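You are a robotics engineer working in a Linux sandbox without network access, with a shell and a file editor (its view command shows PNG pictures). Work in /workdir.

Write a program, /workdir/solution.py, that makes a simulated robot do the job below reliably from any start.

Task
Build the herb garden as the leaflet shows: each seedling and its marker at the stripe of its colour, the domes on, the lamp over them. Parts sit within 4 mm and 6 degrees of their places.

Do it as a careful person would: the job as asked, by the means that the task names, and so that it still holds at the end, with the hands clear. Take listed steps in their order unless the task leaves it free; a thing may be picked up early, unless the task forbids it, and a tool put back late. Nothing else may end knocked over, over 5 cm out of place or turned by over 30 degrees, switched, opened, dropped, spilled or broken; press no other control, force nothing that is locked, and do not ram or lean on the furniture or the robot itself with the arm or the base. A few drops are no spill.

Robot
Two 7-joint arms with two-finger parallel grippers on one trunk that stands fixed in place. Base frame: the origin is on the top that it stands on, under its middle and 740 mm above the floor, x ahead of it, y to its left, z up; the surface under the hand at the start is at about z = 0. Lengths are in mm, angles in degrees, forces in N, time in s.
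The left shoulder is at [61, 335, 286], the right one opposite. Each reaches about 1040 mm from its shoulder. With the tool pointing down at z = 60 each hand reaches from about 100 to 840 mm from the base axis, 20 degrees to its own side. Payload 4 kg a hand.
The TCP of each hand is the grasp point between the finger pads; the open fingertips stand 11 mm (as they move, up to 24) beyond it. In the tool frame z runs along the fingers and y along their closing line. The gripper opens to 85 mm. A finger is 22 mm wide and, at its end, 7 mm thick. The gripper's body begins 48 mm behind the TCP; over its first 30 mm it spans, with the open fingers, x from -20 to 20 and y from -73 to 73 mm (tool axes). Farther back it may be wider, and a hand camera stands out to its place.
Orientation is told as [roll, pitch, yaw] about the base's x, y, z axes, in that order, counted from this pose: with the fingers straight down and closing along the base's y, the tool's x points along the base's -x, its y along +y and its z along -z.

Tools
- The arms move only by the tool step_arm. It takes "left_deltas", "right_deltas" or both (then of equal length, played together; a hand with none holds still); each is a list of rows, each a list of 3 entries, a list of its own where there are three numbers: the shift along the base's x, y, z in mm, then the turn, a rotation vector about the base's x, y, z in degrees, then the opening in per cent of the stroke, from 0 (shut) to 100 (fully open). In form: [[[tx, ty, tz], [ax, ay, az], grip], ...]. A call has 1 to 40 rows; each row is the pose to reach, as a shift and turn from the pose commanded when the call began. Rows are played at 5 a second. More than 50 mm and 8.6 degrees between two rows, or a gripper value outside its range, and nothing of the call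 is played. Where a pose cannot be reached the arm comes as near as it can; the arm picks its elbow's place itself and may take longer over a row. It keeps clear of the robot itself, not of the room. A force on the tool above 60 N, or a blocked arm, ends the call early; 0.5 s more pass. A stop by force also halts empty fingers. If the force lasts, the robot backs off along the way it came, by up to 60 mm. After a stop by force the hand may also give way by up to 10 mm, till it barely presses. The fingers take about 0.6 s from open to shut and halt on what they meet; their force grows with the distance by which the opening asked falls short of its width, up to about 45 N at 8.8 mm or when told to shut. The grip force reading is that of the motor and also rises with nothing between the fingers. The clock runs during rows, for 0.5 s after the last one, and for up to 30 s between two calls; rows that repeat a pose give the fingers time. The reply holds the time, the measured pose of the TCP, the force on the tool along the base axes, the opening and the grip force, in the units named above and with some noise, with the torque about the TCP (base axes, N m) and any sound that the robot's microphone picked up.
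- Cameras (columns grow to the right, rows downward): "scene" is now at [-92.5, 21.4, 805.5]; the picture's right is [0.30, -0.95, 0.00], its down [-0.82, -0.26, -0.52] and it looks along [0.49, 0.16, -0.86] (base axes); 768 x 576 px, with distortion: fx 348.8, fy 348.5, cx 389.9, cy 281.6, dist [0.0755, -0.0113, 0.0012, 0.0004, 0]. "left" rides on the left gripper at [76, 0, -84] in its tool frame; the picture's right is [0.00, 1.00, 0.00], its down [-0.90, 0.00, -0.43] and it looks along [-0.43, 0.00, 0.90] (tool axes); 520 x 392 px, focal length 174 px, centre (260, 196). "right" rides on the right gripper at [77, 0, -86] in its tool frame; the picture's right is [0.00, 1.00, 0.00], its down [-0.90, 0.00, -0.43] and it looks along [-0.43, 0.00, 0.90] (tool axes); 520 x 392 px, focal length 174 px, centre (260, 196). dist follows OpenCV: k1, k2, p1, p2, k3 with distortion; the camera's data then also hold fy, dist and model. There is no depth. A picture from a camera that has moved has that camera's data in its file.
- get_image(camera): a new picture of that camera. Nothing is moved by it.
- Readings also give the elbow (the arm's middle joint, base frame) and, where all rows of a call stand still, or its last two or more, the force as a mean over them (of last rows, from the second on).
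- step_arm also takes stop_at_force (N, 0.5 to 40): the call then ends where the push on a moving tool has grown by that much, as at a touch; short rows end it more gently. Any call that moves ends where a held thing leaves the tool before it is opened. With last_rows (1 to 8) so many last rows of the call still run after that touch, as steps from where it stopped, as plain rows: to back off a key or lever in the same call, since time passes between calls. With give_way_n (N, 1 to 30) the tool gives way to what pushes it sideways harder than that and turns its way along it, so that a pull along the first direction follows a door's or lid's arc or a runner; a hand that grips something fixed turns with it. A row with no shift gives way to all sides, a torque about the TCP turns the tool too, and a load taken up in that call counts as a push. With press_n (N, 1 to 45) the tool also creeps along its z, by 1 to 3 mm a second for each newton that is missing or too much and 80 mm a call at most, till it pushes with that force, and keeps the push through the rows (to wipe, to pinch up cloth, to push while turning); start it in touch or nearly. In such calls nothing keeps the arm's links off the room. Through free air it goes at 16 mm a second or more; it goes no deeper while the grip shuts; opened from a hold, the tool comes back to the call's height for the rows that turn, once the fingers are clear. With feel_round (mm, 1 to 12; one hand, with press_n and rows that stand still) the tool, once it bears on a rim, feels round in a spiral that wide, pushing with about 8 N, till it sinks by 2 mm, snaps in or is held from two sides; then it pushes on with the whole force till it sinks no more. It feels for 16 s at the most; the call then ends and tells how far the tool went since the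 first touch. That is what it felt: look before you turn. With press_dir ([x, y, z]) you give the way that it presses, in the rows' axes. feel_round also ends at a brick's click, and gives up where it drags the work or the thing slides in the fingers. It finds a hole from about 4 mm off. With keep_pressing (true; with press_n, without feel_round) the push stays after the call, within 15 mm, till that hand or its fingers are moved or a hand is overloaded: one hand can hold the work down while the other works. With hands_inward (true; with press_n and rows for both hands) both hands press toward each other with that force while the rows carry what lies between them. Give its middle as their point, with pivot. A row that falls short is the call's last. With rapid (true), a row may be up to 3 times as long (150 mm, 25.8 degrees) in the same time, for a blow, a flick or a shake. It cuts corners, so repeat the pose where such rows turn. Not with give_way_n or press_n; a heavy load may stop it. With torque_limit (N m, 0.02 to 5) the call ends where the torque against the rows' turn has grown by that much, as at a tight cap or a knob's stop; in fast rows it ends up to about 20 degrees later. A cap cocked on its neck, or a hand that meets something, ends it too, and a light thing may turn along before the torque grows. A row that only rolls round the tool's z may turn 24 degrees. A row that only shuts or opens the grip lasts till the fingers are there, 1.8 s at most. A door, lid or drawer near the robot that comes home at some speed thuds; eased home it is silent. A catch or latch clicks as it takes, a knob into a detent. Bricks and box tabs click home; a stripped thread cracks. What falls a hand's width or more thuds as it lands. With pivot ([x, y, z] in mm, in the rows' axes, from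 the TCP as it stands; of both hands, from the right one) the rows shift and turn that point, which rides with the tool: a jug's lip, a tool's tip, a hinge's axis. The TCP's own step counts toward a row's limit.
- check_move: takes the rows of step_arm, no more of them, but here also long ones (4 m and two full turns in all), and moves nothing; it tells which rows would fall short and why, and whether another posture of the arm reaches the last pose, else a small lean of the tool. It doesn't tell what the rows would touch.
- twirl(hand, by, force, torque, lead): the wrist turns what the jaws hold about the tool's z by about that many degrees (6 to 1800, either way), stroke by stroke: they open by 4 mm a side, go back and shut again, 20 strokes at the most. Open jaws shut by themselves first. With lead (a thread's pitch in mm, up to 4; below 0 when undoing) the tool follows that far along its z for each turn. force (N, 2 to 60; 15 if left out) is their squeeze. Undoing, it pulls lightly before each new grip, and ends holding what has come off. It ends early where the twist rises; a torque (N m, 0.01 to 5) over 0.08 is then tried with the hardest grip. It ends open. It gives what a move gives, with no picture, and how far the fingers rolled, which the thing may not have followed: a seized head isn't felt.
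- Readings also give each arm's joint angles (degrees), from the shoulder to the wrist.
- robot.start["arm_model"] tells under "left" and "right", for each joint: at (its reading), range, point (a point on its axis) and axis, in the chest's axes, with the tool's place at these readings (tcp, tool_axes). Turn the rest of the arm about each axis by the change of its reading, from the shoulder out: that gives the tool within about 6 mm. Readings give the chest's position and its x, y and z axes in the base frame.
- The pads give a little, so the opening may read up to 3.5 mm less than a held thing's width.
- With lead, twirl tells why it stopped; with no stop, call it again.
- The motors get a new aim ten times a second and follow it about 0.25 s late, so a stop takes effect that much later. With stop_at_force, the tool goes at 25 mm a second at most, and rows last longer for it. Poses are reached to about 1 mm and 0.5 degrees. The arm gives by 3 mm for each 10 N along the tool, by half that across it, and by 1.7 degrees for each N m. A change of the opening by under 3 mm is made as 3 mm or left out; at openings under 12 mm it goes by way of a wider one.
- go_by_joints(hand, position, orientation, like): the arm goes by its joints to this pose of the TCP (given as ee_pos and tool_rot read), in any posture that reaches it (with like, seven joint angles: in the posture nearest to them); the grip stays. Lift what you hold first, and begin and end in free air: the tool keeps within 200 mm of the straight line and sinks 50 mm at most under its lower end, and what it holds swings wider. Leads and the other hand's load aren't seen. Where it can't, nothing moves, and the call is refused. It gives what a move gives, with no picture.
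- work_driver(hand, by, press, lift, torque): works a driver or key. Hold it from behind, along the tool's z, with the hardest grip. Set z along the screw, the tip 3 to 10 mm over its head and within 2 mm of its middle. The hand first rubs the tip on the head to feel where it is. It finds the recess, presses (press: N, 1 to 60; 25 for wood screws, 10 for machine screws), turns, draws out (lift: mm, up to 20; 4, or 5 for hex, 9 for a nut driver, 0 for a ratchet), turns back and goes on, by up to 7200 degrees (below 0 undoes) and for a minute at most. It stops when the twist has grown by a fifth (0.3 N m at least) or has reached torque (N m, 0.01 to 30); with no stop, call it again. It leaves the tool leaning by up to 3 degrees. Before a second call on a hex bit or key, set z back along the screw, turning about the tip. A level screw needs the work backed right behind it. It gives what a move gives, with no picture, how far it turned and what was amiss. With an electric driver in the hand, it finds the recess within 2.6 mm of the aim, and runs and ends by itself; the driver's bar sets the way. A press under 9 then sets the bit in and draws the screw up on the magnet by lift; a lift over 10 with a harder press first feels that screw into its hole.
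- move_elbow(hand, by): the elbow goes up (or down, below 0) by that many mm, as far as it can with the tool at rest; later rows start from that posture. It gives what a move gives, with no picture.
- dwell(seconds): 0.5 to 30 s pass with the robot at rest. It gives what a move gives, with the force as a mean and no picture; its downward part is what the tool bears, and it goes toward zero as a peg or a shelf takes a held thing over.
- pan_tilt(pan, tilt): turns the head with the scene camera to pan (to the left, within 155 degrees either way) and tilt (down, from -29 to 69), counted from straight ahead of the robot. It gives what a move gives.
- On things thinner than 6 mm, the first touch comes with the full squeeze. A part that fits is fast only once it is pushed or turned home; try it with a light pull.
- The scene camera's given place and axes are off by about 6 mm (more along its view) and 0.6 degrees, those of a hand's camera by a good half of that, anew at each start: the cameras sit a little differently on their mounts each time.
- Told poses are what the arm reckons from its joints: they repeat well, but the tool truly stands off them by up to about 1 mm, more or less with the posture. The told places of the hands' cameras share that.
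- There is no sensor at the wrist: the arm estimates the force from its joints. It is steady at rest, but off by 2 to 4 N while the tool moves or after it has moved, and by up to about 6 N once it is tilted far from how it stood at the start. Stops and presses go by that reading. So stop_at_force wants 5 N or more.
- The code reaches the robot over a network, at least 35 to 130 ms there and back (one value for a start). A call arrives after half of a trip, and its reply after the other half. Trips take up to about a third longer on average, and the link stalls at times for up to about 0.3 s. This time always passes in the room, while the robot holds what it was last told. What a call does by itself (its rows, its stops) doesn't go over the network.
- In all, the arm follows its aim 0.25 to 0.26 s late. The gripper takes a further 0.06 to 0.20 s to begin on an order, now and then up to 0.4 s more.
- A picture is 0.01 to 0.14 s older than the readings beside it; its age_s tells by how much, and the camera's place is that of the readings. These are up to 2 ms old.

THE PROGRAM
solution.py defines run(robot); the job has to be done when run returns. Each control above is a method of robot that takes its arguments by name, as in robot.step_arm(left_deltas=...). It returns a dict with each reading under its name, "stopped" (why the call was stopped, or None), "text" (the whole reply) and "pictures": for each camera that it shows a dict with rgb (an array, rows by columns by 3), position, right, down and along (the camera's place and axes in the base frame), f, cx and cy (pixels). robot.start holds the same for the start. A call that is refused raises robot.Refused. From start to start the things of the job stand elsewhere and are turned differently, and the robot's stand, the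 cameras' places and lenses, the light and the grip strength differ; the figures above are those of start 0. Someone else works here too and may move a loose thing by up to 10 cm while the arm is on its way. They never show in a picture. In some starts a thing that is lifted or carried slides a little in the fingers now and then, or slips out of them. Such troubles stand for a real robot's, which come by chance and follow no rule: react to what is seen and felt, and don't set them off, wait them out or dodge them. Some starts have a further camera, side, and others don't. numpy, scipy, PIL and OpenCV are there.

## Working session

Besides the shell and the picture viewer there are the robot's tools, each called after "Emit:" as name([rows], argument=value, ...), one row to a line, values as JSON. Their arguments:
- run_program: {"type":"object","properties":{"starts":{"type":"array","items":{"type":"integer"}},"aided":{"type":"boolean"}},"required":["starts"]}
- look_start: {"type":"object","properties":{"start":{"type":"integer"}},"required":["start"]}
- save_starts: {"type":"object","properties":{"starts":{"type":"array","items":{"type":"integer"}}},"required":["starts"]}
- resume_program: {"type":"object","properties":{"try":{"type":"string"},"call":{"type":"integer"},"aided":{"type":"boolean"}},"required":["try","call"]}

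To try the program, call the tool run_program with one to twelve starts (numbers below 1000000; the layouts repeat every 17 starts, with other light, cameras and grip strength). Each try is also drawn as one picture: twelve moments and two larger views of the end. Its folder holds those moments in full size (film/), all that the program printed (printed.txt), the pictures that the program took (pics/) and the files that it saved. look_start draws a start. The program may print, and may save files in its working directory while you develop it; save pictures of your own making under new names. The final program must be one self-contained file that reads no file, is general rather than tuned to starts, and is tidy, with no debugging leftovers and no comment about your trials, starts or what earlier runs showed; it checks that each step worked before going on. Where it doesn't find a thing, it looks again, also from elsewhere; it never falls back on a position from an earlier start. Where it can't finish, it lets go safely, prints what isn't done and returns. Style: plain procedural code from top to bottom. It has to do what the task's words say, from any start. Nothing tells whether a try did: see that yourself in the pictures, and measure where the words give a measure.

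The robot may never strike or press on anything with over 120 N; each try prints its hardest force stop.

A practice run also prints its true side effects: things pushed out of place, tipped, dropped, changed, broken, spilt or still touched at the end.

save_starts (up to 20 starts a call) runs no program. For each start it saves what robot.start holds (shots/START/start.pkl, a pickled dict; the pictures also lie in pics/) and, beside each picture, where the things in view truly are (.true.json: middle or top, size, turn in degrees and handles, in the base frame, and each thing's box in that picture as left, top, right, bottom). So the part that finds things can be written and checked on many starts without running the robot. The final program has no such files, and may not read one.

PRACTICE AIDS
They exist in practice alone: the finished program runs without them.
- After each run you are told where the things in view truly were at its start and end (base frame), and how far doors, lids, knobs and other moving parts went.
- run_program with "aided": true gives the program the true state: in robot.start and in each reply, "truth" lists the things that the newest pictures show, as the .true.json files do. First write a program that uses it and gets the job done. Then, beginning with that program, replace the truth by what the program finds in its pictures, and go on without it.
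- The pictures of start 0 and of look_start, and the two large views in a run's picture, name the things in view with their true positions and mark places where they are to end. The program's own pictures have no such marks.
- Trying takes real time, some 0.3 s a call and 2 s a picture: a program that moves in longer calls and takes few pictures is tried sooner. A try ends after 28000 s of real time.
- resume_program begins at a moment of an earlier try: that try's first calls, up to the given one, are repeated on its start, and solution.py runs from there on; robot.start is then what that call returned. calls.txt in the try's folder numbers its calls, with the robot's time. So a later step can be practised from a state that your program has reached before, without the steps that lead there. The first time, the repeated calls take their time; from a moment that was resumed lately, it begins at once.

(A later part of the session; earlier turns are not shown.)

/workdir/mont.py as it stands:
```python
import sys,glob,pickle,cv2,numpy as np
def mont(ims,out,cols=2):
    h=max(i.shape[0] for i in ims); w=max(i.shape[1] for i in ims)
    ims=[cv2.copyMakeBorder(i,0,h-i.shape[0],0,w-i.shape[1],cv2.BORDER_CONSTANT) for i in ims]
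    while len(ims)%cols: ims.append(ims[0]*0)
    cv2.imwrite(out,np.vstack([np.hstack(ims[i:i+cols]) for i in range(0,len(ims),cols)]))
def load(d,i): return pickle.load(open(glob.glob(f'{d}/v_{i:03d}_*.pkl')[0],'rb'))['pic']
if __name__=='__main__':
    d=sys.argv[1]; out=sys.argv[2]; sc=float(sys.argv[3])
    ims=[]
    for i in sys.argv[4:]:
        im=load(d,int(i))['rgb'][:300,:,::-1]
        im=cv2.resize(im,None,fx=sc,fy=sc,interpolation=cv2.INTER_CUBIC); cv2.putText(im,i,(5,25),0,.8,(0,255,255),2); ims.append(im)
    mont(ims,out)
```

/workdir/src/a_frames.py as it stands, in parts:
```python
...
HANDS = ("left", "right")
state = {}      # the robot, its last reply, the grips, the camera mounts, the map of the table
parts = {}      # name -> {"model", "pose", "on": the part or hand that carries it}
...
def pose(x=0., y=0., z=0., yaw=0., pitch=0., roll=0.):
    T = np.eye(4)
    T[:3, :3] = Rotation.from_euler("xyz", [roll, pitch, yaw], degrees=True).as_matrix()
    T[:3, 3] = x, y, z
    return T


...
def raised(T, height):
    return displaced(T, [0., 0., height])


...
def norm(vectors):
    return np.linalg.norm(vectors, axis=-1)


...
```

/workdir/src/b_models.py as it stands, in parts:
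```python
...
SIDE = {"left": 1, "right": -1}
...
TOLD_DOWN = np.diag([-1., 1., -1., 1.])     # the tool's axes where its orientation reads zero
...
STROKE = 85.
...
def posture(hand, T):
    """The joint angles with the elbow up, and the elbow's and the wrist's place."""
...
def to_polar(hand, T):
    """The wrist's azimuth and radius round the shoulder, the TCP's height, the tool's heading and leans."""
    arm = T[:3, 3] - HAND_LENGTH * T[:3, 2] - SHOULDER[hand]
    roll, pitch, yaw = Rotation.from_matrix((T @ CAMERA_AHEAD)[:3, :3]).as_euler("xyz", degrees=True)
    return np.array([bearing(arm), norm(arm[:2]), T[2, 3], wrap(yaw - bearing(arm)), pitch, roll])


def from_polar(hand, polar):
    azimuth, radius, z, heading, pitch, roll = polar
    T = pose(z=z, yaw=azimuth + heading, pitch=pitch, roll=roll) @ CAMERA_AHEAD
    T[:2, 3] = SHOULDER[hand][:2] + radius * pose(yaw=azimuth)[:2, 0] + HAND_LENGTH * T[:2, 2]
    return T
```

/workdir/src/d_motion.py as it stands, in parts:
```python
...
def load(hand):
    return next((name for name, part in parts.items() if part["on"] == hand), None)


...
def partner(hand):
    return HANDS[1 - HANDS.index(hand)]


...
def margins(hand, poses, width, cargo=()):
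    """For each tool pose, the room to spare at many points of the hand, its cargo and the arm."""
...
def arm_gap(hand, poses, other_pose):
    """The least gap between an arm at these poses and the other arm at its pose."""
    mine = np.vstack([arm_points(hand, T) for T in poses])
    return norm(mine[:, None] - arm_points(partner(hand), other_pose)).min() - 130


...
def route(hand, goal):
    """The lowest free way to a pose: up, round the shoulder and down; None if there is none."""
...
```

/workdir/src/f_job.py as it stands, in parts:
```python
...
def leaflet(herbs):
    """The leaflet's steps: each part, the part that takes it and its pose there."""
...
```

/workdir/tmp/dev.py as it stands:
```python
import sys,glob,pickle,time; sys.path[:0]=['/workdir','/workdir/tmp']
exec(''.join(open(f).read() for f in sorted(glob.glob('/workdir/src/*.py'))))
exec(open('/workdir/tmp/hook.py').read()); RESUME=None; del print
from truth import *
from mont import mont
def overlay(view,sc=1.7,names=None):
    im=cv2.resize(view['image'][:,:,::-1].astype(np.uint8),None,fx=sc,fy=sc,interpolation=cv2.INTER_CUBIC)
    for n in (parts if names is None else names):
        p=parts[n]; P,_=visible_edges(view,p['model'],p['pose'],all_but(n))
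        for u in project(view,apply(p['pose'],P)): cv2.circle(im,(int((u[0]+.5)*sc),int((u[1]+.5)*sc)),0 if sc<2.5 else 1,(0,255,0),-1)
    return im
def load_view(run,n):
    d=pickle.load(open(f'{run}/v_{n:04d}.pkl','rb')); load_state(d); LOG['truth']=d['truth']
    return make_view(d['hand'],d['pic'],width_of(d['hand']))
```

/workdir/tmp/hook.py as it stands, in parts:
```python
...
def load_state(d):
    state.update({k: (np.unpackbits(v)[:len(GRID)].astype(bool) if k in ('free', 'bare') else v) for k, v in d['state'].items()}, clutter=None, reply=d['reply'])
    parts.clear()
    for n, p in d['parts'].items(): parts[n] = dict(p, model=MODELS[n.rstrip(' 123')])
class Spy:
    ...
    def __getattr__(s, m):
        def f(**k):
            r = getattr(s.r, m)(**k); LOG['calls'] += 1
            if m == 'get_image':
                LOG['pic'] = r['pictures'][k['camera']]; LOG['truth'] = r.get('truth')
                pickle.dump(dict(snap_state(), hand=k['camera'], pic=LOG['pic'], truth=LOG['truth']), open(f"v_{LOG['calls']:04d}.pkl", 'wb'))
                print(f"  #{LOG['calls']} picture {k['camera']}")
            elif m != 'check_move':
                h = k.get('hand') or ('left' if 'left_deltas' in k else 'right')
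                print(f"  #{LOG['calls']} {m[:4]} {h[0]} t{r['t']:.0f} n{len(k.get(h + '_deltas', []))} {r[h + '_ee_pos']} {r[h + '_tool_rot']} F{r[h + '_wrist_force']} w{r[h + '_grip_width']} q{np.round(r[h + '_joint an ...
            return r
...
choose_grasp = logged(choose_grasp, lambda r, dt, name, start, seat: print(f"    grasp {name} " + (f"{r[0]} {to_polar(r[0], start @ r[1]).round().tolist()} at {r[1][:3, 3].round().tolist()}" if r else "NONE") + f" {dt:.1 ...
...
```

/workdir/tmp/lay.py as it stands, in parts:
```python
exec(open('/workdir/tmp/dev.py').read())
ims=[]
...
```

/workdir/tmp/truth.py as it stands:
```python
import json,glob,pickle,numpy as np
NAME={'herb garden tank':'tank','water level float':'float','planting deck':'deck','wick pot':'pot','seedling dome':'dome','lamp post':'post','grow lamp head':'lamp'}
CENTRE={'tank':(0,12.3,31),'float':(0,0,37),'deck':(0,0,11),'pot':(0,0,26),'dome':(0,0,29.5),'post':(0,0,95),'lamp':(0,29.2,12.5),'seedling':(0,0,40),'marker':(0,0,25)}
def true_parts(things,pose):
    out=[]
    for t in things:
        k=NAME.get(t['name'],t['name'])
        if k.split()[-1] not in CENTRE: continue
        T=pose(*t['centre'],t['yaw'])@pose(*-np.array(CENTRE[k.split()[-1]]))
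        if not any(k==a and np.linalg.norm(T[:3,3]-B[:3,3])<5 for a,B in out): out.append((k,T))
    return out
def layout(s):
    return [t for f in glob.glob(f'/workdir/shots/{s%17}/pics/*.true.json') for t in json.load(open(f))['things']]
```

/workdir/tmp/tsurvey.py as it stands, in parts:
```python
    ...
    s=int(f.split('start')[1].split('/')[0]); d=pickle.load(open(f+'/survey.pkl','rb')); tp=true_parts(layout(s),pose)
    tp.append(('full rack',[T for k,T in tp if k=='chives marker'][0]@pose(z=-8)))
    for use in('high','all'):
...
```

View /workdir/tmp/a.png

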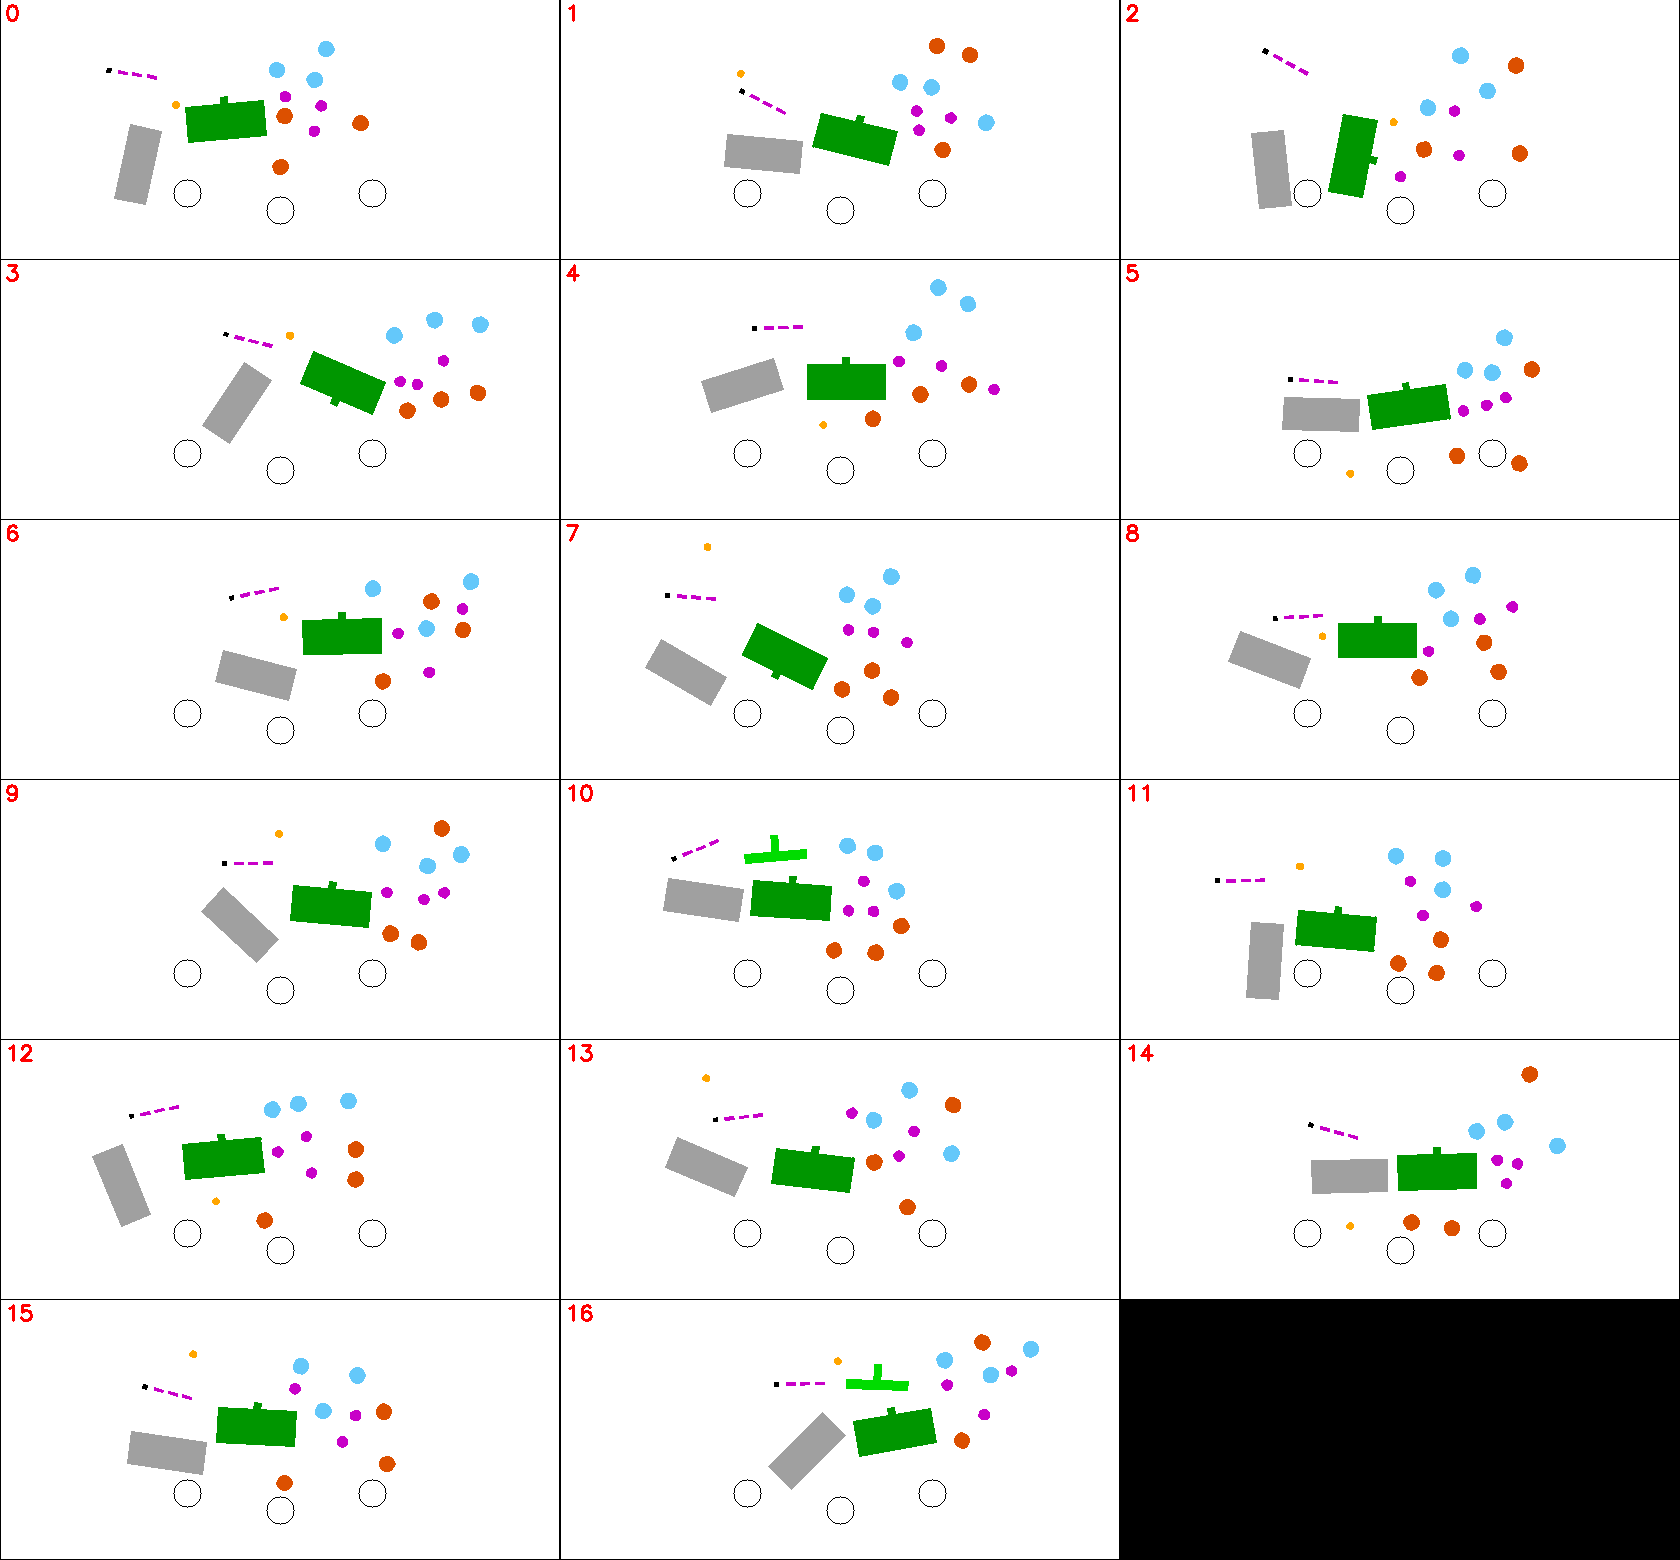

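```bash
cd /workdir && cat > tmp/dry.py <<'E'
# dry run of the planner with perfect motion and no pictures
exec(open('/workdir/tmp/dev.py').read())
import builtins
print=builtins.print
class Mock:
    class Refused(Exception): pass
    def __init__(s): s.t=0; s.rows=0
    def reply(s,**k):
        r=dict(state['reply']); r['stopped']=None; r['t']=s.t
        for h in HANDS:
            T=k.get(h,state['tool'][h]); r[h+'_ee_pos']=T[:3,3].tolist()
            r[h+'_tool_rot']=Rotation.from_matrix((T@TOLD_DOWN)[:3,:3]).as_euler('xyz',degrees=True).tolist()
            r[h+'_elbow']=posture(h,T)[1].tolist()
            w=state['grip'][h]*STROKE/100
            r[h+'_grip_width']=max(w,s.w.get(h,0))
        return r
    w={}
    def step_arm(s,**k):
        h='left' if 'left_deltas' in k else 'right'; s.t+=.2*len(k[h+'_deltas'])+.7
        return s.reply(**{h:state['aim'][h]})
    def go_by_joints(s,hand,position,orientation,like):
        return s.reply(**{hand:pose(*position,*orientation[::-1])@TOLD_DOWN})
def dry_setup(f):
    d=pickle.load(open(f,'rb')); load_state(d); state['robot']=Mock(); Mock.w={}
    return d
E
cat > tmp/t8.py <<'E'
exec(open('/workdir/tmp/dry.py').read())
for s,name in ((34,'pot 2'),(35,'dome 1'),(37,'chives marker'),(39,'deck')):
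    d=dry_setup(f'runs/019_start{s}/s_{name.replace(" ","_")}.pkl')
    host,seat=[(h,t) for n,h,t in leaflet(d['herbs']) if n==name][0]
    print(s,name,{h:to_polar(h,state['tool'][h]).round().tolist() for h in HANDS})
    hand,g,w=choose_grasp(name,parts[name]['pose'],parts[host]['pose']@seat)
    o=partner(hand)
    for az in range(0,141,20):
        sp=from_polar(o,[SIDE[o]*az,320,330,0,0,0]); r=route(o,sp)
        print('  ',az,'gap pick',round(arm_gap(hand,[raised(parts[name]['pose']@g,60)],sp)),'seat',round(arm_gap(hand,[raised(parts[host]['pose']@seat@g,60)],sp)),'marg',margins(o,[sp],STROKE).min().round(),r and round(arm_gap(o,r,state['tool'][hand])))
E
python3 tmp/t8.py; sed -n '421,434p' runs/019_start35/printed.txt | cut -c1-200
```

```text
34 pot 2 {'left': [-12.0, 267.0, 140.0, -118.0, 0.0, 0.0], 'right': [0.0, 322.0, 330.0, 90.0, 0.0, 0.0]}
    grasp pot 2 left [-68.0, 667.0, 64.0, -133.0, 0.0, -0.0] at [0.0, 0.0, 64.0] 0.8s
   0 gap pick -48 seat 400 marg 99.0 415
   20 gap pick 30 seat 461 marg -18.0 422
   40 gap pick 118 seat 463 marg -129.0 419
   60 gap pick 123 seat 464 marg -212.0 430
   80 gap pick 125 seat 464 marg -250.0 None
   100 gap pick 126 seat 465 marg -247.0 None
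   120 gap pick 127 seat 465 marg -203.0 None
   140 gap pick 128 seat 465 marg -115.0 None
35 dome 1 {'left': [-78.0, 539.0, 146.0, -26.0, 15.0, 0.0], 'right': [0.0, 323.0, 330.0, -62.0, 0.0, -0.0]}
    grasp dome 1 right [0.0, 378.0, 41.0, -63.0, -0.0, 0.0] at [0.0, 0.0, 42.0] 0.2s
   0 gap pick 529 seat 194 marg 163.0 16
   20 gap pick 532 seat 226 marg 62.0 16
   40 gap pick 533 seat 227 marg -51.0 16
   60 gap pick 534 seat 228 marg -136.0 16
   80 gap pick 535 seat 229 marg -177.0 54
   100 gap pick 535 seat 229 marg -177.0 None
   120 gap pick 534 seat 230 marg -136.0 None
   140 gap pick 534 seat 229 marg -51.0 None
37 chives marker {'left': [-50.0, 550.0, 146.0, 117.0, 30.0, 0.0], 'right': [-20.0, 323.0, 330.0, 50.0, 0.0, 0.0]}
    grasp chives marker right [42.0, 512.0, 63.0, -147.0, 15.0, 0.0] at [3.0, 0.0, 55.0] 0.1s
   0 gap pick 167 seat 293 marg 29.0 84
   20 gap pick 276 seat 405 marg -88.0 84
   40 gap pick 356 seat 419 marg -201.0 84
   60 gap pick 357 seat 421 marg -286.0 156
   80 gap pick 358 seat 422 marg -327.0 153
   100 gap pick 359 seat 424 marg -327.0 None
   120 gap pick 359 seat 424 marg -286.0 None
   140 gap pick 359 seat 424 marg -201.0 None
39 deck {'left': [0.0, 320.0, 330.0, -90.0, -0.0, -0.0], 'right': [11.0, 326.0, 150.0, -63.0, 30.0, -1.0]}
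    grasp deck right [80.0, 581.0, 32.0, -81.0, 0.0, 0.0] at [40.0, -34.0, 32.0] 0.1s
   0 gap pick 4 seat 297 marg 211.0 376
   20 gap pick 5 seat 298 marg 122.0 383
   40 gap pick 6 seat 299 marg 9.0 388
   60 gap pick 7 seat 300 marg -76.0 391
   80 gap pick 8 seat 301 marg -117.0 None
   100 gap pick 9 seat 301 marg -117.0 None
   120 gap pick 9 seat 301 marg -76.0 None
   140 gap pick 10 seat 301 marg 9.0 None
== dome 1 call 252 t 446 wall 996
    grasp dome 1 right [0.0, 378.0, 41.0, -63.0, -0.0, 0.0] at [0.0, 0.0, 42.0] 0.2s
  #253 step r t448 n8 [437.5, -328.4, 125.0] [0.0, -0.1, 117.6] F[-0.3, 1.6, 1.3] w73.3 q[23, 26, 31, 116, -19, 44, -43] 
  #254 picture right
    rec dome 1 sp3.0 m0.98 s0.98 n61 d[-0.2, 0.2, -0.7, 0.0, 0.0, -0.0]
    rec dome 1 sp3.0 m0.98 s0.98 n61 d[-0.0, 0.0, -0.7, 0.0, 0.0, -0.0]
  #255 step r t450 n1 [438.6, -328.3, 125.3] [-0.1, 0.0, 117.6] F[0.1, 0.7, 1.2] w73.3 q[23, 26, 31, 116, -19, 44, -43] 
  #256 step r t454 n17 [438.4, -328.5, 44.7] [-0.1, 0.0, 117.6] F[-0.4, -1.2, 1.7] w73.3 q[18, 36, 25, 120, -29, 30, -34] 
  #257 picture right
    rec dome 1 sp3.0 m0.96 s0.96 n77 d[-0.4, 0.1, -0.8, -0.0, -0.0, -0.0]
  #258 step r t455 n2 [437.4, -328.3, 41.2] [-0.1, 0.0, 117.6] F[0.2, 0.0, 2.9] w73.3 q[17, 36, 24, 120, -29, 30, -34] 
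  #259 step r t457 n2 [437.5, -328.4, 41.7] [-0.1, 0.0, 117.5] F[0.4, -0.3, 4.6] w52.0 q[17, 36, 24, 120, -29, 30, -34] 
  #260 step r t457 n6 [438.2, -327.4, 47.1] [-0.1, 0.0, 117.5] F[0.2, -0.3, 1.9] w55.1 q[18, 35, 25, 120, -28, 31, -35] stopped in row 2 (right hand): the held thing left the tool; the commanded 
dome 1: the other arm is in the way
```

```bash
cd /workdir && grep -n "left the tool" runs/019_start*/printed.txt | cut -c1-210; sed -n '255,264p' runs/019_start35/calls.txt | cut -c1-420; echo; for s in 38 41 42; do awk '/^== dome 1/,/^== dome 2/' runs/019_start$s/printed.txt | grep step | sed -n '4,7p' | cut -c1-120; done
```

```text
runs/019_start35/printed.txt:433:  #260 step r t457 n6 [438.2, -327.4, 47.1] [-0.1, 0.0, 117.5] F[0.2, -0.3, 1.9] w55.1 q[18, 35, 25, 120, -28, 31, -35] stopped in row 2 (right hand): the held thing left the to
255 450.2 s step_arm
256 454.2 s step_arm
257 454.3 s get_image
258 455.4 s step_arm
259 456.6 s step_arm
260 457.4 s step_arm
261 459.8 s step_arm

  #262 step r t480 n21 [489.3, -263.5, 45.0] [-0.1, -0.3, -87.5] F[-0.1, 1.1, 1.2] w72.8 q[7, 38, -3, 108, 4, 34, 80] 
  #264 step r t481 n2 [489.2, -263.5, 41.0] [-0.1, -0.3, -87.5] F[0.0, 1.4, 0.5] w72.8 q[7, 39, -3, 108, 4, 33, 80] 
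  #265 step r t482 n2 [489.1, -264.0, 40.8] [0.0, 0.0, -87.5] F[0.6, 1.8, -0.6] w54.9 q[6, 39, -3, 108, 3, 33, 81] 
  #266 step r t484 n6 [489.5, -264.2, 101.2] [0.1, 0.0, -87.5] F[0.3, 0.4, 0.4] w54.9 q[6, 32, -4, 106, 3, 42, 81] 
  #275 step r t503 n2 [441.0, -116.2, 40.9] [0.0, 0.1, 116.7] F[-0.2, 0.4, 0.5] w72.7 q[47, 41, 27, 109, -29, 37, -66] 
  #276 step r t504 n2 [440.9, -116.2, 40.9] [0.0, 0.1, 116.7] F[-0.3, 0.4, 0.5] w54.4 q[47, 41, 27, 109, -29, 37, -66] 
  #277 step r t506 n6 [441.3, -116.4, 101.8] [-0.1, 0.1, 116.7] F[0.4, 0.6, -0.4] w54.4 q[51, 35, 32, 106, -25, 46, -69]
  #278 step l t510 n14 [360.9, 440.3, 330.5] [-0.1, 0.4, 117.1] F[0.5, -0.3, 0.9] w14.0 q[-11, 2, 10, 101, -1, 78, 84] 
  #301 step r t500 n20 [497.5, -128.8, 44.9] [-0.1, -0.1, 114.1] F[-2.1, -1.4, 0.1] w72.4 q[31, 42, 10, 99, -10, 40, -82
  #303 step r t501 n2 [498.3, -128.4, 40.1] [-0.1, -0.1, 114.1] F[-1.9, -1.3, 0.3] w72.4 q[31, 43, 10, 99, -10, 39, -81]
  #304 step r t502 n2 [498.3, -128.6, 41.0] [0.1, 0.4, 114.1] F[-1.2, -0.9, -0.3] w55.6 q[31, 43, 10, 99, -10, 40, -82] 
  #305 step r t504 n6 [498.0, -128.0, 101.0] [0.0, 0.4, 114.1] F[-1.1, -1.3, -0.6] w55.6 q[32, 37, 12, 96, -9, 48, -83] 
```

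```bash
cd /workdir && ls runs/019_start35/film runs/019_start35/pics | tr '\n' ' ' | cut -c1-1500; cat tmp/show.py; python3 tmp/show.py runs/019_start35 2 100 60 420 300 254 257
```

```text
runs/019_start35/film: 00_0s.png 01_20s.png 02_73s.png 03_103s.png 04_123s.png 05_157s.png 06_185s.png 07_233s.png 08_276s.png 09_324s.png 10_405s.png 11_460s.png  runs/019_start35/pics: 000_left.json 000_left.png 000_right.json 000_right.png 000_scene.json 000_scene.png 004_left.json 004_left.png 005_right.json 005_right.png 007_left.json 007_left.png 010_left.json 010_left.png 012_left.json 012_left.png 014_left.json 014_left.png 017_right.json 017_right.png 019_right.json 019_right.png 021_right.json 021_right.png 024_right.json 024_right.png 026_right.json 026_right.png 029_left.json 029_left.png 031_left.json 031_left.png 037_left.json 037_left.png 041_right.json 041_right.png 043_right.json 043_right.png 046_right.json 046_right.png 049_left.json 049_left.png 052_left.json 052_left.png 061_left.json 061_left.png 064_left.json 064_left.png 070_left.json 070_left.png 074_right.json 074_right.png 078_right.json 078_right.png 084_right.json 084_right.png 087_right.json 087_right.png 100_right.json 100_right.png 102_right.json 102_right.png 106_right.json 106_right.png 111_right.json 111_right.png 115_right.json 115_right.png 121_right.json 121_right.png 123_right.json 123_right.png 126_right.json 126_right.png 132_right.json 132_right.png 135_right.json 135_right.png 141_right.json 141_right.png 143_right.json 143_right.png 146_right.json 146_right.png 152_right.json 152_right.png 155_right.json 155_right.png 161_right.json 161_right.png 163_right.json 163_right.png 166_rig
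exec(open('/workdir/tmp/dev.py').read())
# show.py run scale x0 y0 x1 y1 n n n ...  (n with suffix r = raw)
run=sys.argv[1]; sc=float(sys.argv[2]); x0,y0,x1,y1=[int(int(a)*sc) for a in sys.argv[3:7]]
ims=[]
for a in sys.argv[7:]:
    v=load_view(run,int(a.rstrip('r'))); im=overlay(v,sc,[] if a.endswith('r') else None)[y0:y1,x0:x1].copy()
    cv2.putText(im,a,(5,20),0,.7,(0,255,255),2); ims.append(im)
mont(ims,'tmp/a.png',max(1,min(len(ims),1700//(x1-x0))))
```

View /workdir/tmp/a.png

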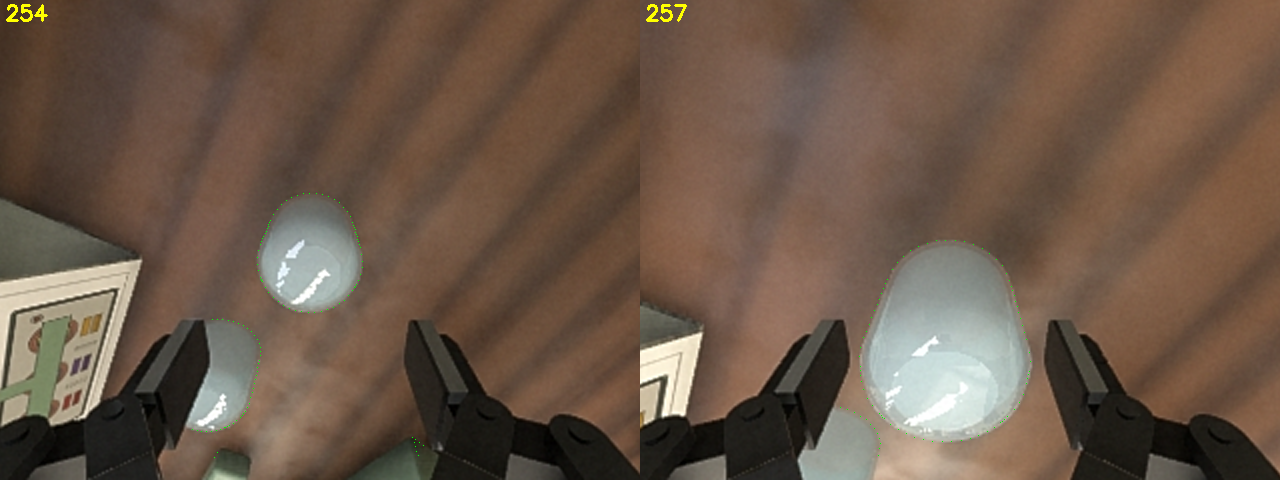

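```bash
cd /workdir && cat > solution.py <<'E'
def run(robot):
    h='right'
    def go(z,w,n=2):
        r=robot.step_arm(**{h+'_deltas':[[[0,0,z*(i+1)/n],[0,0,0],w/0.85] for i in range(n)]})
        print('z',z,'ask',w,'n',n,'t',r['t'],r[h+'_ee_pos'][2],'w',r[h+'_grip_width'],'f',r[h+'_gripper_force'],r[h+'_wrist_force'],r['stopped'])
    for w in (53.6,52,50.5):
        go(0,w); go(0,w,1); go(0,w,1); go(15,w,3); go(0,w,1); robot.get_image(camera=h); go(-15,w,3); go(0,72.6)
    go(0,60); go(0,53.6); go(0,53.6,1); go(15,53.6,3); robot.get_image(camera=h); go(-15,53.6,3); go(0,72.6)
    print(robot.start['text'])
E
```

```text
(no output)
```

Emit:
resume_program(try="019_start35", call=258)

```text
start 35: the program ran to its end; ended at 488 s after 31 calls; force stops 0; side effects: none; picture: runs/020_start35/film.png
truly, at the start (base frame, mm): herb garden tank middle [264.0, -56.0, 31.0], turned -104.0 degrees; water level float middle [487.0, 355.0, 37.0], turned 94.0 degrees; planting deck middle [200.0, 274.0, 11.0], turned -96.0 degrees; wick pot middle [215.0, -367.0, 26.0], turned -67.0 degrees; basil seedling middle [285.0, -283.0, 40.0], turned -118.0 degrees; basil marker middle [353.0, 212.0, 33.0], turned -117.0 degrees; seedling dome middle [456.0, -214.0, 30.0], turned -97.0 degrees; wick pot middle [586.0, -346.0, 26.0], turned 109.0 degrees; thyme seedling middle [328.0, -396.0, 40.0], turned -28.0 degrees; thyme marker middle [401.0, 305.0, 33.0], turned -117.0 degrees; seedling dome middle [438.0, -328.0, 30.0], turned -83.0 degrees; wick pot middle [554.0, -464.0, 26.0], turned 124.0 degrees; chives seedling middle [353.0, -274.0, 40.0], turned -18.0 degrees; chives marker middle [377.0, 259.0, 33.0], turned -117.0 degrees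; seedling dome middle [312.0, -522.0, 30.0], turned -121.0 degrees; lamp post middle [423.0, 349.0, 101.0], turned -117.0 degrees
truly, at the end (base frame, mm): herb garden tank middle [263.0, -56.0, 31.0], turned -105.0 degrees; water level float middle [257.0, -177.0, 45.0], turned -130.0 degrees; planting deck middle [252.0, -52.0, 63.0], turned -105.0 degrees; wick pot middle [284.0, 23.0, 46.0], turned -49.0 degrees; basil seedling middle [283.0, 23.0, 64.0], turned -93.0 degrees; basil marker middle [231.0, 37.0, 61.0], turned -105.0 degrees; seedling dome middle [456.0, -214.0, 30.0], turned -97.0 degrees; wick pot middle [243.0, -132.0, 46.0], turned 154.0 degrees; thyme seedling middle [264.0, -54.0, 64.0], turned 44.0 degrees; thyme marker middle [211.0, -40.0, 61.0], turned -105.0 degrees; seedling dome middle [438.0, -327.0, 30.0], turned -80.0 degrees; wick pot middle [264.0, -54.0, 46.0], turned -162.0 degrees; chives seedling middle [244.0, -132.0, 64.0], turned 17.0 degrees; chives marker middle [191.0, -118.0, 61.0], turned -105.0 degrees; seedling dome middle [312.0, -522.0, 30.0], turned -121.0 degrees; lamp post middle [423.0, 350.0, 101.0], turned -117.0 degrees
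 measured one
z 0 ask 53.6 n 1 t 458.8 40.8 w 54.9 f 3.3 [0.1, -0.5, 2.7] None
z 15 ask 53.6 n 3 t 460.0 56.1 w 54.9 f 3.3 [-0.6, 0.1, -0.8] None
z 0 ask 53.6 n 1 t 460.9 55.7 w 54.9 f 3.5 [-0.7, 0.2, -1.1] None
z -15 ask 53.6 n 3 t 462.2 41.0 w 54.9 f 3.0 [0.7, 1.1, 1.8] None
z 0 ask 72.6 n 2 t 463.4 40.9 w 72.8 f 0.1 [0.4, 0.9, 1.7] None
z 0 ask 52 n 2 t 465.3 41.1 w 54.1 f 7.4 [0.7, 0.9, 2.3] None
z 0 ask 52 n 1 t 466.1 41.1 w 54.1 f 7.3 [0.6, 1.0, 2.3] None
z 0 ask 52 n 1 t 467.0 41.1 w 54.1 f 7.0 [0.6, 0.8, 2.3] None
z 15 ask 52 n 3 t 468.2 56.5 w 54.1 f 7.0 [0.1, 0.4, -0.2] None
z 0 ask 52 n 1 t 469.0 55.9 w 54.1 f 7.1 [-0.2, -0.2, -0.8] None
z -15 ask 52 n 3 t 470.3 40.9 w 54.1 f 7.6 [0.2, -0.2, 2.2] None
z 0 ask 72.6 n 2 t 471.7 40.9 w 72.8 f 0.0 [0.4, -0.4, 1.7] None
z 0 ask 50.5 n 2 t 473.5 40.9 w 53.6 f 8.7 [0.3, -0.4, 2.0] None
z 0 ask 50.5 n 1 t 474.3 40.9 w 53.6 f 8.8 [0.3, -0.4, 2.0] None
z 0 ask 50.5 n 1 t 475.1 40.9 w 53.6 f 9.1 [0.3, -0.3, 2.0] None
z 15 ask 50.5 n 3 t 476.3 56.2 w 53.6 f 9.2 [-0.4, 0.6, -0.2] None
z 0 ask 50.5 n 1 t 477.1 55.9 w 53.6 f 8.8 [-0.5, 0.7, -0.2] None
z -15 ask 50.5 n 3 t 478.4 40.9 w 53.6 f 8.5 [0.6, 0.3, 2.4] None
z 0 ask 72.6 n 2 t 479.9 40.9 w 73.3 f 0.0 [0.3, 0.1, 1.9] None
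z 0 ask 60 n 2 t 481.1 40.8 w 60.3 f 0.1 [0.4, 0.1, 1.9] None
z 0 ask 53.6 n 2 t 482.8 40.7 w 54.9 f 2.9 [1.2, 1.6, 1.6] stopped in row 2 (right hand): the held thing left the tool; the commanded pose is now the measured one
z 0 ask 53.6 n 1 t 483.6 40.9 w 54.9 f 3.0 [1.3, 1.6, 1.6] None
z 15 ask 53.6 n 3 t 484.8 55.4 w 54.9 f 3.6 [-0.5, 0.2, -0.4] None
z -15 ask 53.6 n 3 t 486.1 40.6 w 54.9 f 2.8 [-0.3, 0.2, 0.5] None
z 0 ask 72.6 n 2 t 487.5 40.6 w 72.3 f 0.2 [-0.4, 0.2, 0.7] None
t: 455.4
left_ee_pos: [189.8, -121.9, 145.2]
left_tool_rot: [0.0, -14.8, 75.3]
left_wrist_force: [1.0, 0.8, 0.2]
left_moment: [-0.16, 0.38, 0.03]
left_grip_width: 14.0
left_gripper_force: 0.1
left_joint angles: [85.1, 40.2, 12.2, 81.5, -0.6, 71.8, 30.1]
left_elbow: [88.9, 58.9, 606.1]
right_ee_pos: [437.4, -328.3, 41.1]
right_tool_rot: [-0.1, 0.0, 117.6]
right_wrist_force: [0.2, 0.0, 2.9]
right_moment: [-0.1, 0.09, -0.01]
right_grip_width: 73.3
right_gripper_force: 0.1
right_joint angles: [17.4, 35.9, 24.1, 120.0, -29.1, 29.7, -34.0]
right_elbow: [298.9, -261.0, 624.8]
right joints allow a turn about the tool's z of: [40.0, -300.0]
chest position: [0.0, 0.1, 285.8]
chest axes: [[1.0, 0.0, 0.0], [0.0, 1.0, 0.0], [0.0, 0.0, 1.0]]
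head pan, tilt: [-4.1, 60.5]
```

```bash
cd /workdir && cat > tmp/t9.py <<'E'
exec(open('/workdir/tmp/dev.py').read())
# any truth jump of a resting part between pictures, and SLID marks
for run in sys.argv[1:]:
    s=int(run.split('start')[1]); P0=true_parts(layout(s),pose); out=set()
    for f in sorted(glob.glob(run+'/v_*.pkl')):
        d=pickle.load(open(f,'rb'))
        for k,T in true_parts(d['truth'] or [],pose):
            c=[norm(T[:3,3]-B[:3,3]) for a,B in P0 if a==k]
            if c and min(c)>6 and abs(T[2,3])<3 and (k,tuple((T[:2,3]/6).round())) not in out:
                out.add((k,tuple((T[:2,3]/6).round()))); print(s,f[-8:-4],k,T[:3,3].round(),round(min(c)))
E
python3 tmp/t9.py runs/019_start*; grep -c SLID runs/019_start*/printed.txt | tr '\n' ' '; grep -h SLID runs/019_start*/printed.txt | cut -c1-120
```

```text
41 0293 dome [396. -38.   0.] 88
43 0093 pot [ 514. -541.    0.] 72
44 0109 pot [125. -42.   0.] 65
45 0078 deck [200. 479.   0.] 97
runs/019_start34/printed.txt:0 runs/019_start35/printed.txt:0 runs/019_start36/printed.txt:0 runs/019_start37/printed.txt:0 runs/019_start38/printed.txt:0 runs/019_start39/printed.txt:0 runs/019_start40/printed.txt:0 runs/019_start41/printed.txt:0 runs/019_start42/printed.txt:0 runs/019_start43/printed.txt:0 runs/019_start44/printed.txt:0 runs/019_start45/printed.txt:0 
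```

```bash
cd /workdir && for a in "41 293" "43 93" "44 109" "45 78"; do set -- $a; echo "--- $1"; grep -B9 -A9 "#$2 picture" runs/019_start$1/printed.txt | cut -c1-125; done
```

```text
--- 41
== dome 2 call 288 t 526 wall 1092
    grasp dome 2 right [36.0, 522.0, 41.0, -118.0, -0.0, 0.0] at [0.0, 0.0, 42.0] 1.0s
  #289 step r t530 n10 [483.9, -24.7, 125.3] [0.0, -0.1, 98.4] F[0.1, 0.0, -0.4] w72.4 q[57, 42, 36, 87, -28, 60, -95] 
  #290 picture right
    rec lamp sp3.0 m0.76 s0.76 n94 d[-0.4, 0.8, -0.3, 0.0, -0.0, -0.4]
    rec dome 2 sp3.0 m0.69 s0.69 n62 d[-1.0, -0.6, -0.8, 0.0, -0.0, 0.0]
    rec dome 2 sp3.0 m0.71 s0.71 n62 d[-0.0, -0.0, -0.8, 0.0, -0.0, 0.0]
  #291 step r t531 n1 [482.4, -25.0, 125.2] [0.0, -0.1, 97.9] F[0.3, 0.0, 0.2] w72.4 q[57, 42, 36, 87, -28, 60, -96] 
  #292 step r t535 n17 [482.4, -25.2, 44.7] [0.0, -0.1, 97.9] F[-0.8, 1.4, 0.8] w72.4 q[55, 49, 32, 91, -32, 50, -92] 
  #293 picture right
    rec dome 2 sp3.0 m0.10 s0.11 n71 d[-5.3, 3.5, 0.6, -0.0, -0.0, 0.0]
    rec dome 2 sp5.0 m0.63 s0.63 n51 d[0.9, 3.2, -0.5, -0.1, 0.0, -0.0]
    rec dome 2 sp3.0 m0.66 s0.66 n51 d[-0.0, -0.0, -0.0, -0.0, 0.0, 0.0]
    rec dome 2 sp5.0 m0.19 s0.19 n48 d[3.8, 5.4, -0.7, -0.0, 0.0, 0.0]
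    rec dome 2 sp3.0 m0.20 s0.20 n52 d[-3.8, -2.7, 0.4, 0.0, -0.0, 0.0]
dome 2: it is not between the fingers
  #294 step r t537 n7 [483.0, -25.0, 115.0] [0.0, -0.1, 97.9] F[-0.7, 0.1, -1.0] w72.4 q[56, 43, 35, 88, -28, 58, -96] 
    grasp dome 2 right [41.0, 445.0, 41.0, -123.0, -0.0, -0.0] at [0.0, 0.0, 42.0] 0.5s
  #295 step r t540 n6 [394.5, -37.9, 159.8] [-0.2, -0.2, 97.9] F[0.6, 1.3, 1.8] w72.4 q[68, 31, 40, 101, -23, 56, -101] 
--- 43
    rec pot 1 sp3.0 m0.85 s0.89 n167 d[0.4, 0.4, -0.1, -0.0, -0.0, -0.0]
  #86 step r t178 n2 [575.4, -578.7, 63.5] [-0.1, 0.2, 100.8] F[-1.2, -0.6, 0.3] w63.7 q[-1, 57, 49, 79, -45, 64, -23] 
  #87 step r t180 n2 [576.0, -579.2, 64.4] [-0.1, 0.2, 100.5] F[1.1, -0.4, 4.1] w42.1 q[-1, 57, 49, 78, -44, 65, -23] 
pot 1: the fingers stand 42.1 mm apart and do not hold it
  #88 step r t180 n2 [576.0, -579.2, 64.4] [-0.1, 0.2, 100.5] F[1.1, -0.4, 4.1] w42.1 q[-1, 57, 49, 78, -44, 65, -23] 
  #89 step r t182 n7 [575.5, -578.7, 134.6] [-0.2, 0.2, 100.5] F[0.8, 0.8, -2.5] w42.1 q[0, 52, 52, 75, -41, 72, -26] 
  #90 step r t184 n4 [574.9, -578.8, 280.2] [0.0, 0.1, 100.5] F[-0.9, 0.8, -0.1] w84.9 q[-2, 45, 56, 59, -36, 92, -32] 
  #91 go_b r t187 n0 [575.0, -578.3, 280.4] [0.0, -0.1, 100.3] F[-0.1, 0.5, -0.1] w84.9 q[-26, 38, 1, 57, -1, 85, -53] 
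  #92 step r t190 n9 [563.6, -600.9, 223.2] [-0.2, -0.1, 60.1] F[0.1, -1.0, 0.2] w84.9 q[-23, 39, 10, 66, -7, 76, -87] 
  #93 picture right
    rec pot 1 sp3.0 m0.02 s0.02 n169 d[-1.0, -0.5, -0.0, 0.0, -0.0, -0.0]
    rec pot 1 sp5.0 m0.44 s0.44 n171 d[-2.1, 2.6, -3.2, -0.0, 0.0, -0.0]
    rec pot 1 sp3.0 m0.45 s0.45 n171 d[-0.4, -0.1, -0.0, -0.0, 0.0, -0.0]
    grasp pot 1 right [-25.0, 502.0, 61.0, -114.0, -0.0, 0.0] at [0.0, 0.0, 64.0] 0.2s
  #94 step r t192 n7 [513.3, -546.1, 124.8] [0.0, 0.3, 40.6] F[-1.7, -0.5, -1.0] w62.8 q[-17, 37, 13, 91, -10, 54, -106] 
  #95 picture right
    rec pot 1 sp3.0 m0.38 s0.38 n161 d[-4.4, 0.6, 0.1, -0.0, 0.0, 0.0]
    rec pot 1 sp5.0 m0.37 s0.37 n161 d[-1.2, 0.3, 0.1, -0.0, 0.0, 0.0]
    rec pot 1 sp3.0 m0.39 s0.39 n161 d[-0.1, 0.2, 0.2, -0.0, 0.0, -0.0]
--- 44
  #102 step l t211 n12 [132.5, -126.7, 67.3] [-0.1, 0.0, 133.0] F[-0.5, 0.8, 0.6] w62.7 q[82, 38, 2, 102, -2, 40, -32] 
  #103 picture left
    rec pot 2 sp3.0 m0.82 s0.82 n166 d[0.1, -0.0, -0.3, -0.0, -0.0, 0.0]
  #104 step l t212 n2 [132.5, -127.3, 63.8] [-0.1, 0.0, 133.0] F[-0.8, -0.3, -0.1] w62.7 q[82, 38, 2, 102, -2, 40, -32] 
  #105 step l t214 n2 [132.5, -127.4, 64.2] [-0.1, 0.1, 133.3] F[-0.8, 0.2, -0.1] w42.0 q[82, 38, 2, 102, -2, 40, -32] 
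pot 2: the fingers stand 42.0 mm apart and do not hold it
  #106 step l t214 n2 [132.5, -127.4, 64.2] [-0.1, 0.1, 133.3] F[-0.7, 0.1, -0.4] w42.0 q[82, 38, 2, 102, -2, 40, -32] 
  #107 step l t216 n7 [132.8, -127.2, 133.9] [-0.1, 0.1, 133.3] F[-1.1, 0.2, -2.4] w42.0 q[83, 32, 4, 98, -2, 50, -32] 
  #108 step l t218 n5 [151.3, -142.4, 222.1] [0.4, -0.2, 140.2] F[-0.8, 0.3, -0.1] w85.1 q[82, 27, 5, 87, -3, 66, -36] 
  #109 picture left
    rec pot 2 sp3.0 m0.07 s0.07 n171 d[-0.2, 0.2, -0.0, -0.0, -0.0, 0.0]
    rec pot 2 sp5.0 m0.35 s0.35 n171 d[-5.9, 5.8, -6.3, -0.0, -0.0, 0.0]
    rec pot 2 sp3.0 m0.42 s0.42 n171 d[-0.5, 3.9, -0.2, -0.0, -0.0, -0.0]
    grasp pot 2 left [-80.0, 374.0, 57.0, 124.0, -0.0, -0.0] at [0.0, 0.0, 64.0] 0.4s
  #110 step l t223 n16 [122.8, -37.5, 124.8] [0.2, -0.1, -136.8] F[-1.1, 1.0, 0.3] w63.1 q[95, 24, 20, 116, -12, 42, -111] 
  #111 picture left
    rec pot 2 sp3.0 m0.28 s0.28 n161 d[5.6, 0.7, 0.1, -0.0, 0.0, -0.0]
    rec pot 2 sp5.0 m0.30 s0.30 n161 d[-1.4, 1.9, 0.9, 0.0, 0.0, -0.0]
    rec pot 2 sp3.0 m0.28 s0.28 n161 d[0.1, -0.1, 0.1, 0.0, 0.0, -0.0]
--- 45
  #71 step l t166 n5 [239.4, 516.2, 34.2] [-0.2, -15.0, -89.8] F[1.1, -0.9, 0.9] w6.0 q[-30, 38, 36, 131, -45, 41, 13] stoppe
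   depth 0 [ 0.1 -0.3 -0.1 -0.2 -0.   0.2]
  #72 step l t167 n2 [239.4, 516.1, 34.1] [-0.2, -15.0, -89.8] F[1.2, -0.7, 0.6] w16.0 q[-30, 38, 36, 131, -45, 41, 13] 
  #73 step l t169 n6 [239.2, 516.9, 88.7] [-0.2, -14.9, -89.8] F[-0.6, -0.2, 0.2] w16.0 q[-24, 30, 43, 129, -35, 49, 3] 
    grasp deck right [75.0, 706.0, 35.0, 15.0, -30.0, 0.0] at [-40.0, -27.0, 35.0] 0.1s
  #74 step r t171 n1 [424.2, -175.2, 328.7] [0.2, 0.2, -58.7] F[0.8, -1.2, 1.6] w22.0 q[-18, 20, -58, 88, 17, 81, 81] 
  #75 go_b r t174 n0 [424.8, -175.0, 328.5] [0.0, 0.3, -58.7] F[0.3, -0.6, 1.6] w22.0 q[22, 12, -1, 89, 0, 79, 98] 
  #76 step l t177 n12 [115.1, 645.0, 329.7] [0.1, 0.0, -66.1] F[0.0, 1.4, 1.1] w16.0 q[-21, 0, 61, 102, 0, 78, -32] 
  #77 step r t182 n22 [240.0, 506.9, 125.4] [0.1, 29.9, -89.9] F[-0.2, -1.4, 1.9] w22.0 q[75, 70, -3, 28, -6, 54, 17] 
  #78 picture right
    rec rack sp3.0 m0.90 s0.90 n108 d[-0.1, 0.2, -0.6, -0.0, -0.0, -0.0]
    rec deck sp3.0 m0.94 s0.94 n192 d[-0.7, -0.8, 0.1, 0.0, 0.0, 0.1]
  #79 step r t183 n1 [238.8, 506.3, 124.9] [0.2, 29.9, -89.9] F[0.1, -1.6, 1.8] w22.0 q[75, 69, -3, 28, -6, 54, 17] 
  #80 step r t187 n18 [239.3, 506.3, 38.0] [0.2, 29.9, -89.9] F[0.0, -1.6, 2.3] w22.0 q[75, 74, -2, 33, -8, 44, 20] 
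  #81 picture right
    rec deck sp3.0 m0.87 s0.95 n209 d[-0.3, 0.0, -0.3, 0.0, 0.0, 0.0]
  #82 step r t188 n2 [238.5, 506.1, 34.3] [0.2, 29.9, -89.9] F[0.5, -1.8, 2.0] w22.0 q[75, 74, -2, 33, -8, 44, 20] 
  #83 step r t190 n2 [238.6, 506.0, 33.8] [0.0, 30.3, -89.9] F[1.4, -1.6, 1.8] w6.0 q[75, 74, -2, 34, -8, 42, 20] 
  #84 step r t192 n6 [238.7, 506.5, 94.3] [-0.1, 29.9, -90.0] F[0.4, -1.0, -0.3] w6.0 q[75, 71, -2, 31, -8, 50, 19] 
```

```bash
cd /workdir && tail -22 runs/019_start36/printed.txt | cut -c1-150; n=$(ls runs/019_start36/v_* | tail -2 | sed 's/.*v_0*//;s/.pkl//' | tr '\n' ' '); python3 tmp/show.py runs/019_start36 1.6 0 0 520 300 $n
```

```text
   seated float 0.86 [-0.7 -1.3 -0.4 -0.2 -0.7  0. ]
== deck call 55 t 132 wall 350
    grasp deck left [73.0, 347.0, 33.0, 24.0, 45.0, -0.0] at [40.0, -21.0, 33.0] 0.1s
  #56 step r t138 n23 [379.5, -331.3, 329.8] [0.0, 0.2, -90.3] F[-1.1, 2.3, 0.9] w16.7 q[6, 2, 7, 101, 0, 78, 91] 
  #57 step l t144 n27 [186.0, 443.6, 124.8] [0.0, -45.2, -83.7] F[1.1, 1.4, 2.0] w22.4 q[-33, 47, 60, 126, -36, 84, 27] 
  #58 picture left
    rec deck sp3.0 m0.93 s0.93 n383 d[-0.3, 0.0, 0.1, -0.0, 0.1, -0.1]
    rec deck sp3.0 m0.93 s0.93 n383 d[-0.0, 0.0, 0.1, -0.0, 0.1, 0.0]
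  #59 step l t144 n1 [186.2, 443.2, 124.9] [0.0, -44.9, -83.6] F[0.4, 1.4, 1.8] w22.4 q[-33, 47, 60, 127, -36, 84, 27] 
  #60 step l t148 n18 [186.4, 444.1, 36.5] [0.0, -45.0, -83.6] F[0.5, 1.3, 2.2] w22.0 q[-38, 60, 51, 127, -47, 76, 35] 
  #61 picture left
    rec deck sp3.0 m0.96 s0.96 n387 d[-0.2, 0.1, -0.1, -0.1, 0.0, 0.0]
  #62 step l t150 n2 [186.3, 443.7, 32.9] [0.0, -44.9, -83.6] F[0.4, 1.1, 3.0] w22.0 q[-38, 61, 51, 127, -48, 75, 35] 
  #63 step l t151 n2 [186.4, 443.6, 33.0] [0.0, -45.0, -83.6] F[0.6, 1.5, 3.5] w6.1 q[-38, 61, 51, 127, -48, 75, 35] 
  #64 step l t153 n6 [186.4, 443.4, 92.8] [0.1, -44.9, -83.7] F[0.1, 1.4, 0.6] w6.1 q[-35, 51, 56, 127, -40, 80, 30] 
  #65 step l t159 n30 [157.1, 197.7, 139.7] [-0.3, -44.9, 78.3] F[0.7, -0.7, -2.2] w6.1 q[91, 32, 13, 124, 12, 67, 16] 
  #66 picture left
    held deck [0.97, 0.97, 0.97] d[1.0, 0.0, 2.2, -0.3, -2.8, 0.2]
    rec tank sp3.0 m0.32 s0.32 n40 d[-1.7, -3.0, -0.0, 0.0, -0.0, 1.5]
deck: the tank is not where it was
Not done: the deck and all steps after it.
== end t 159 wall 419
```

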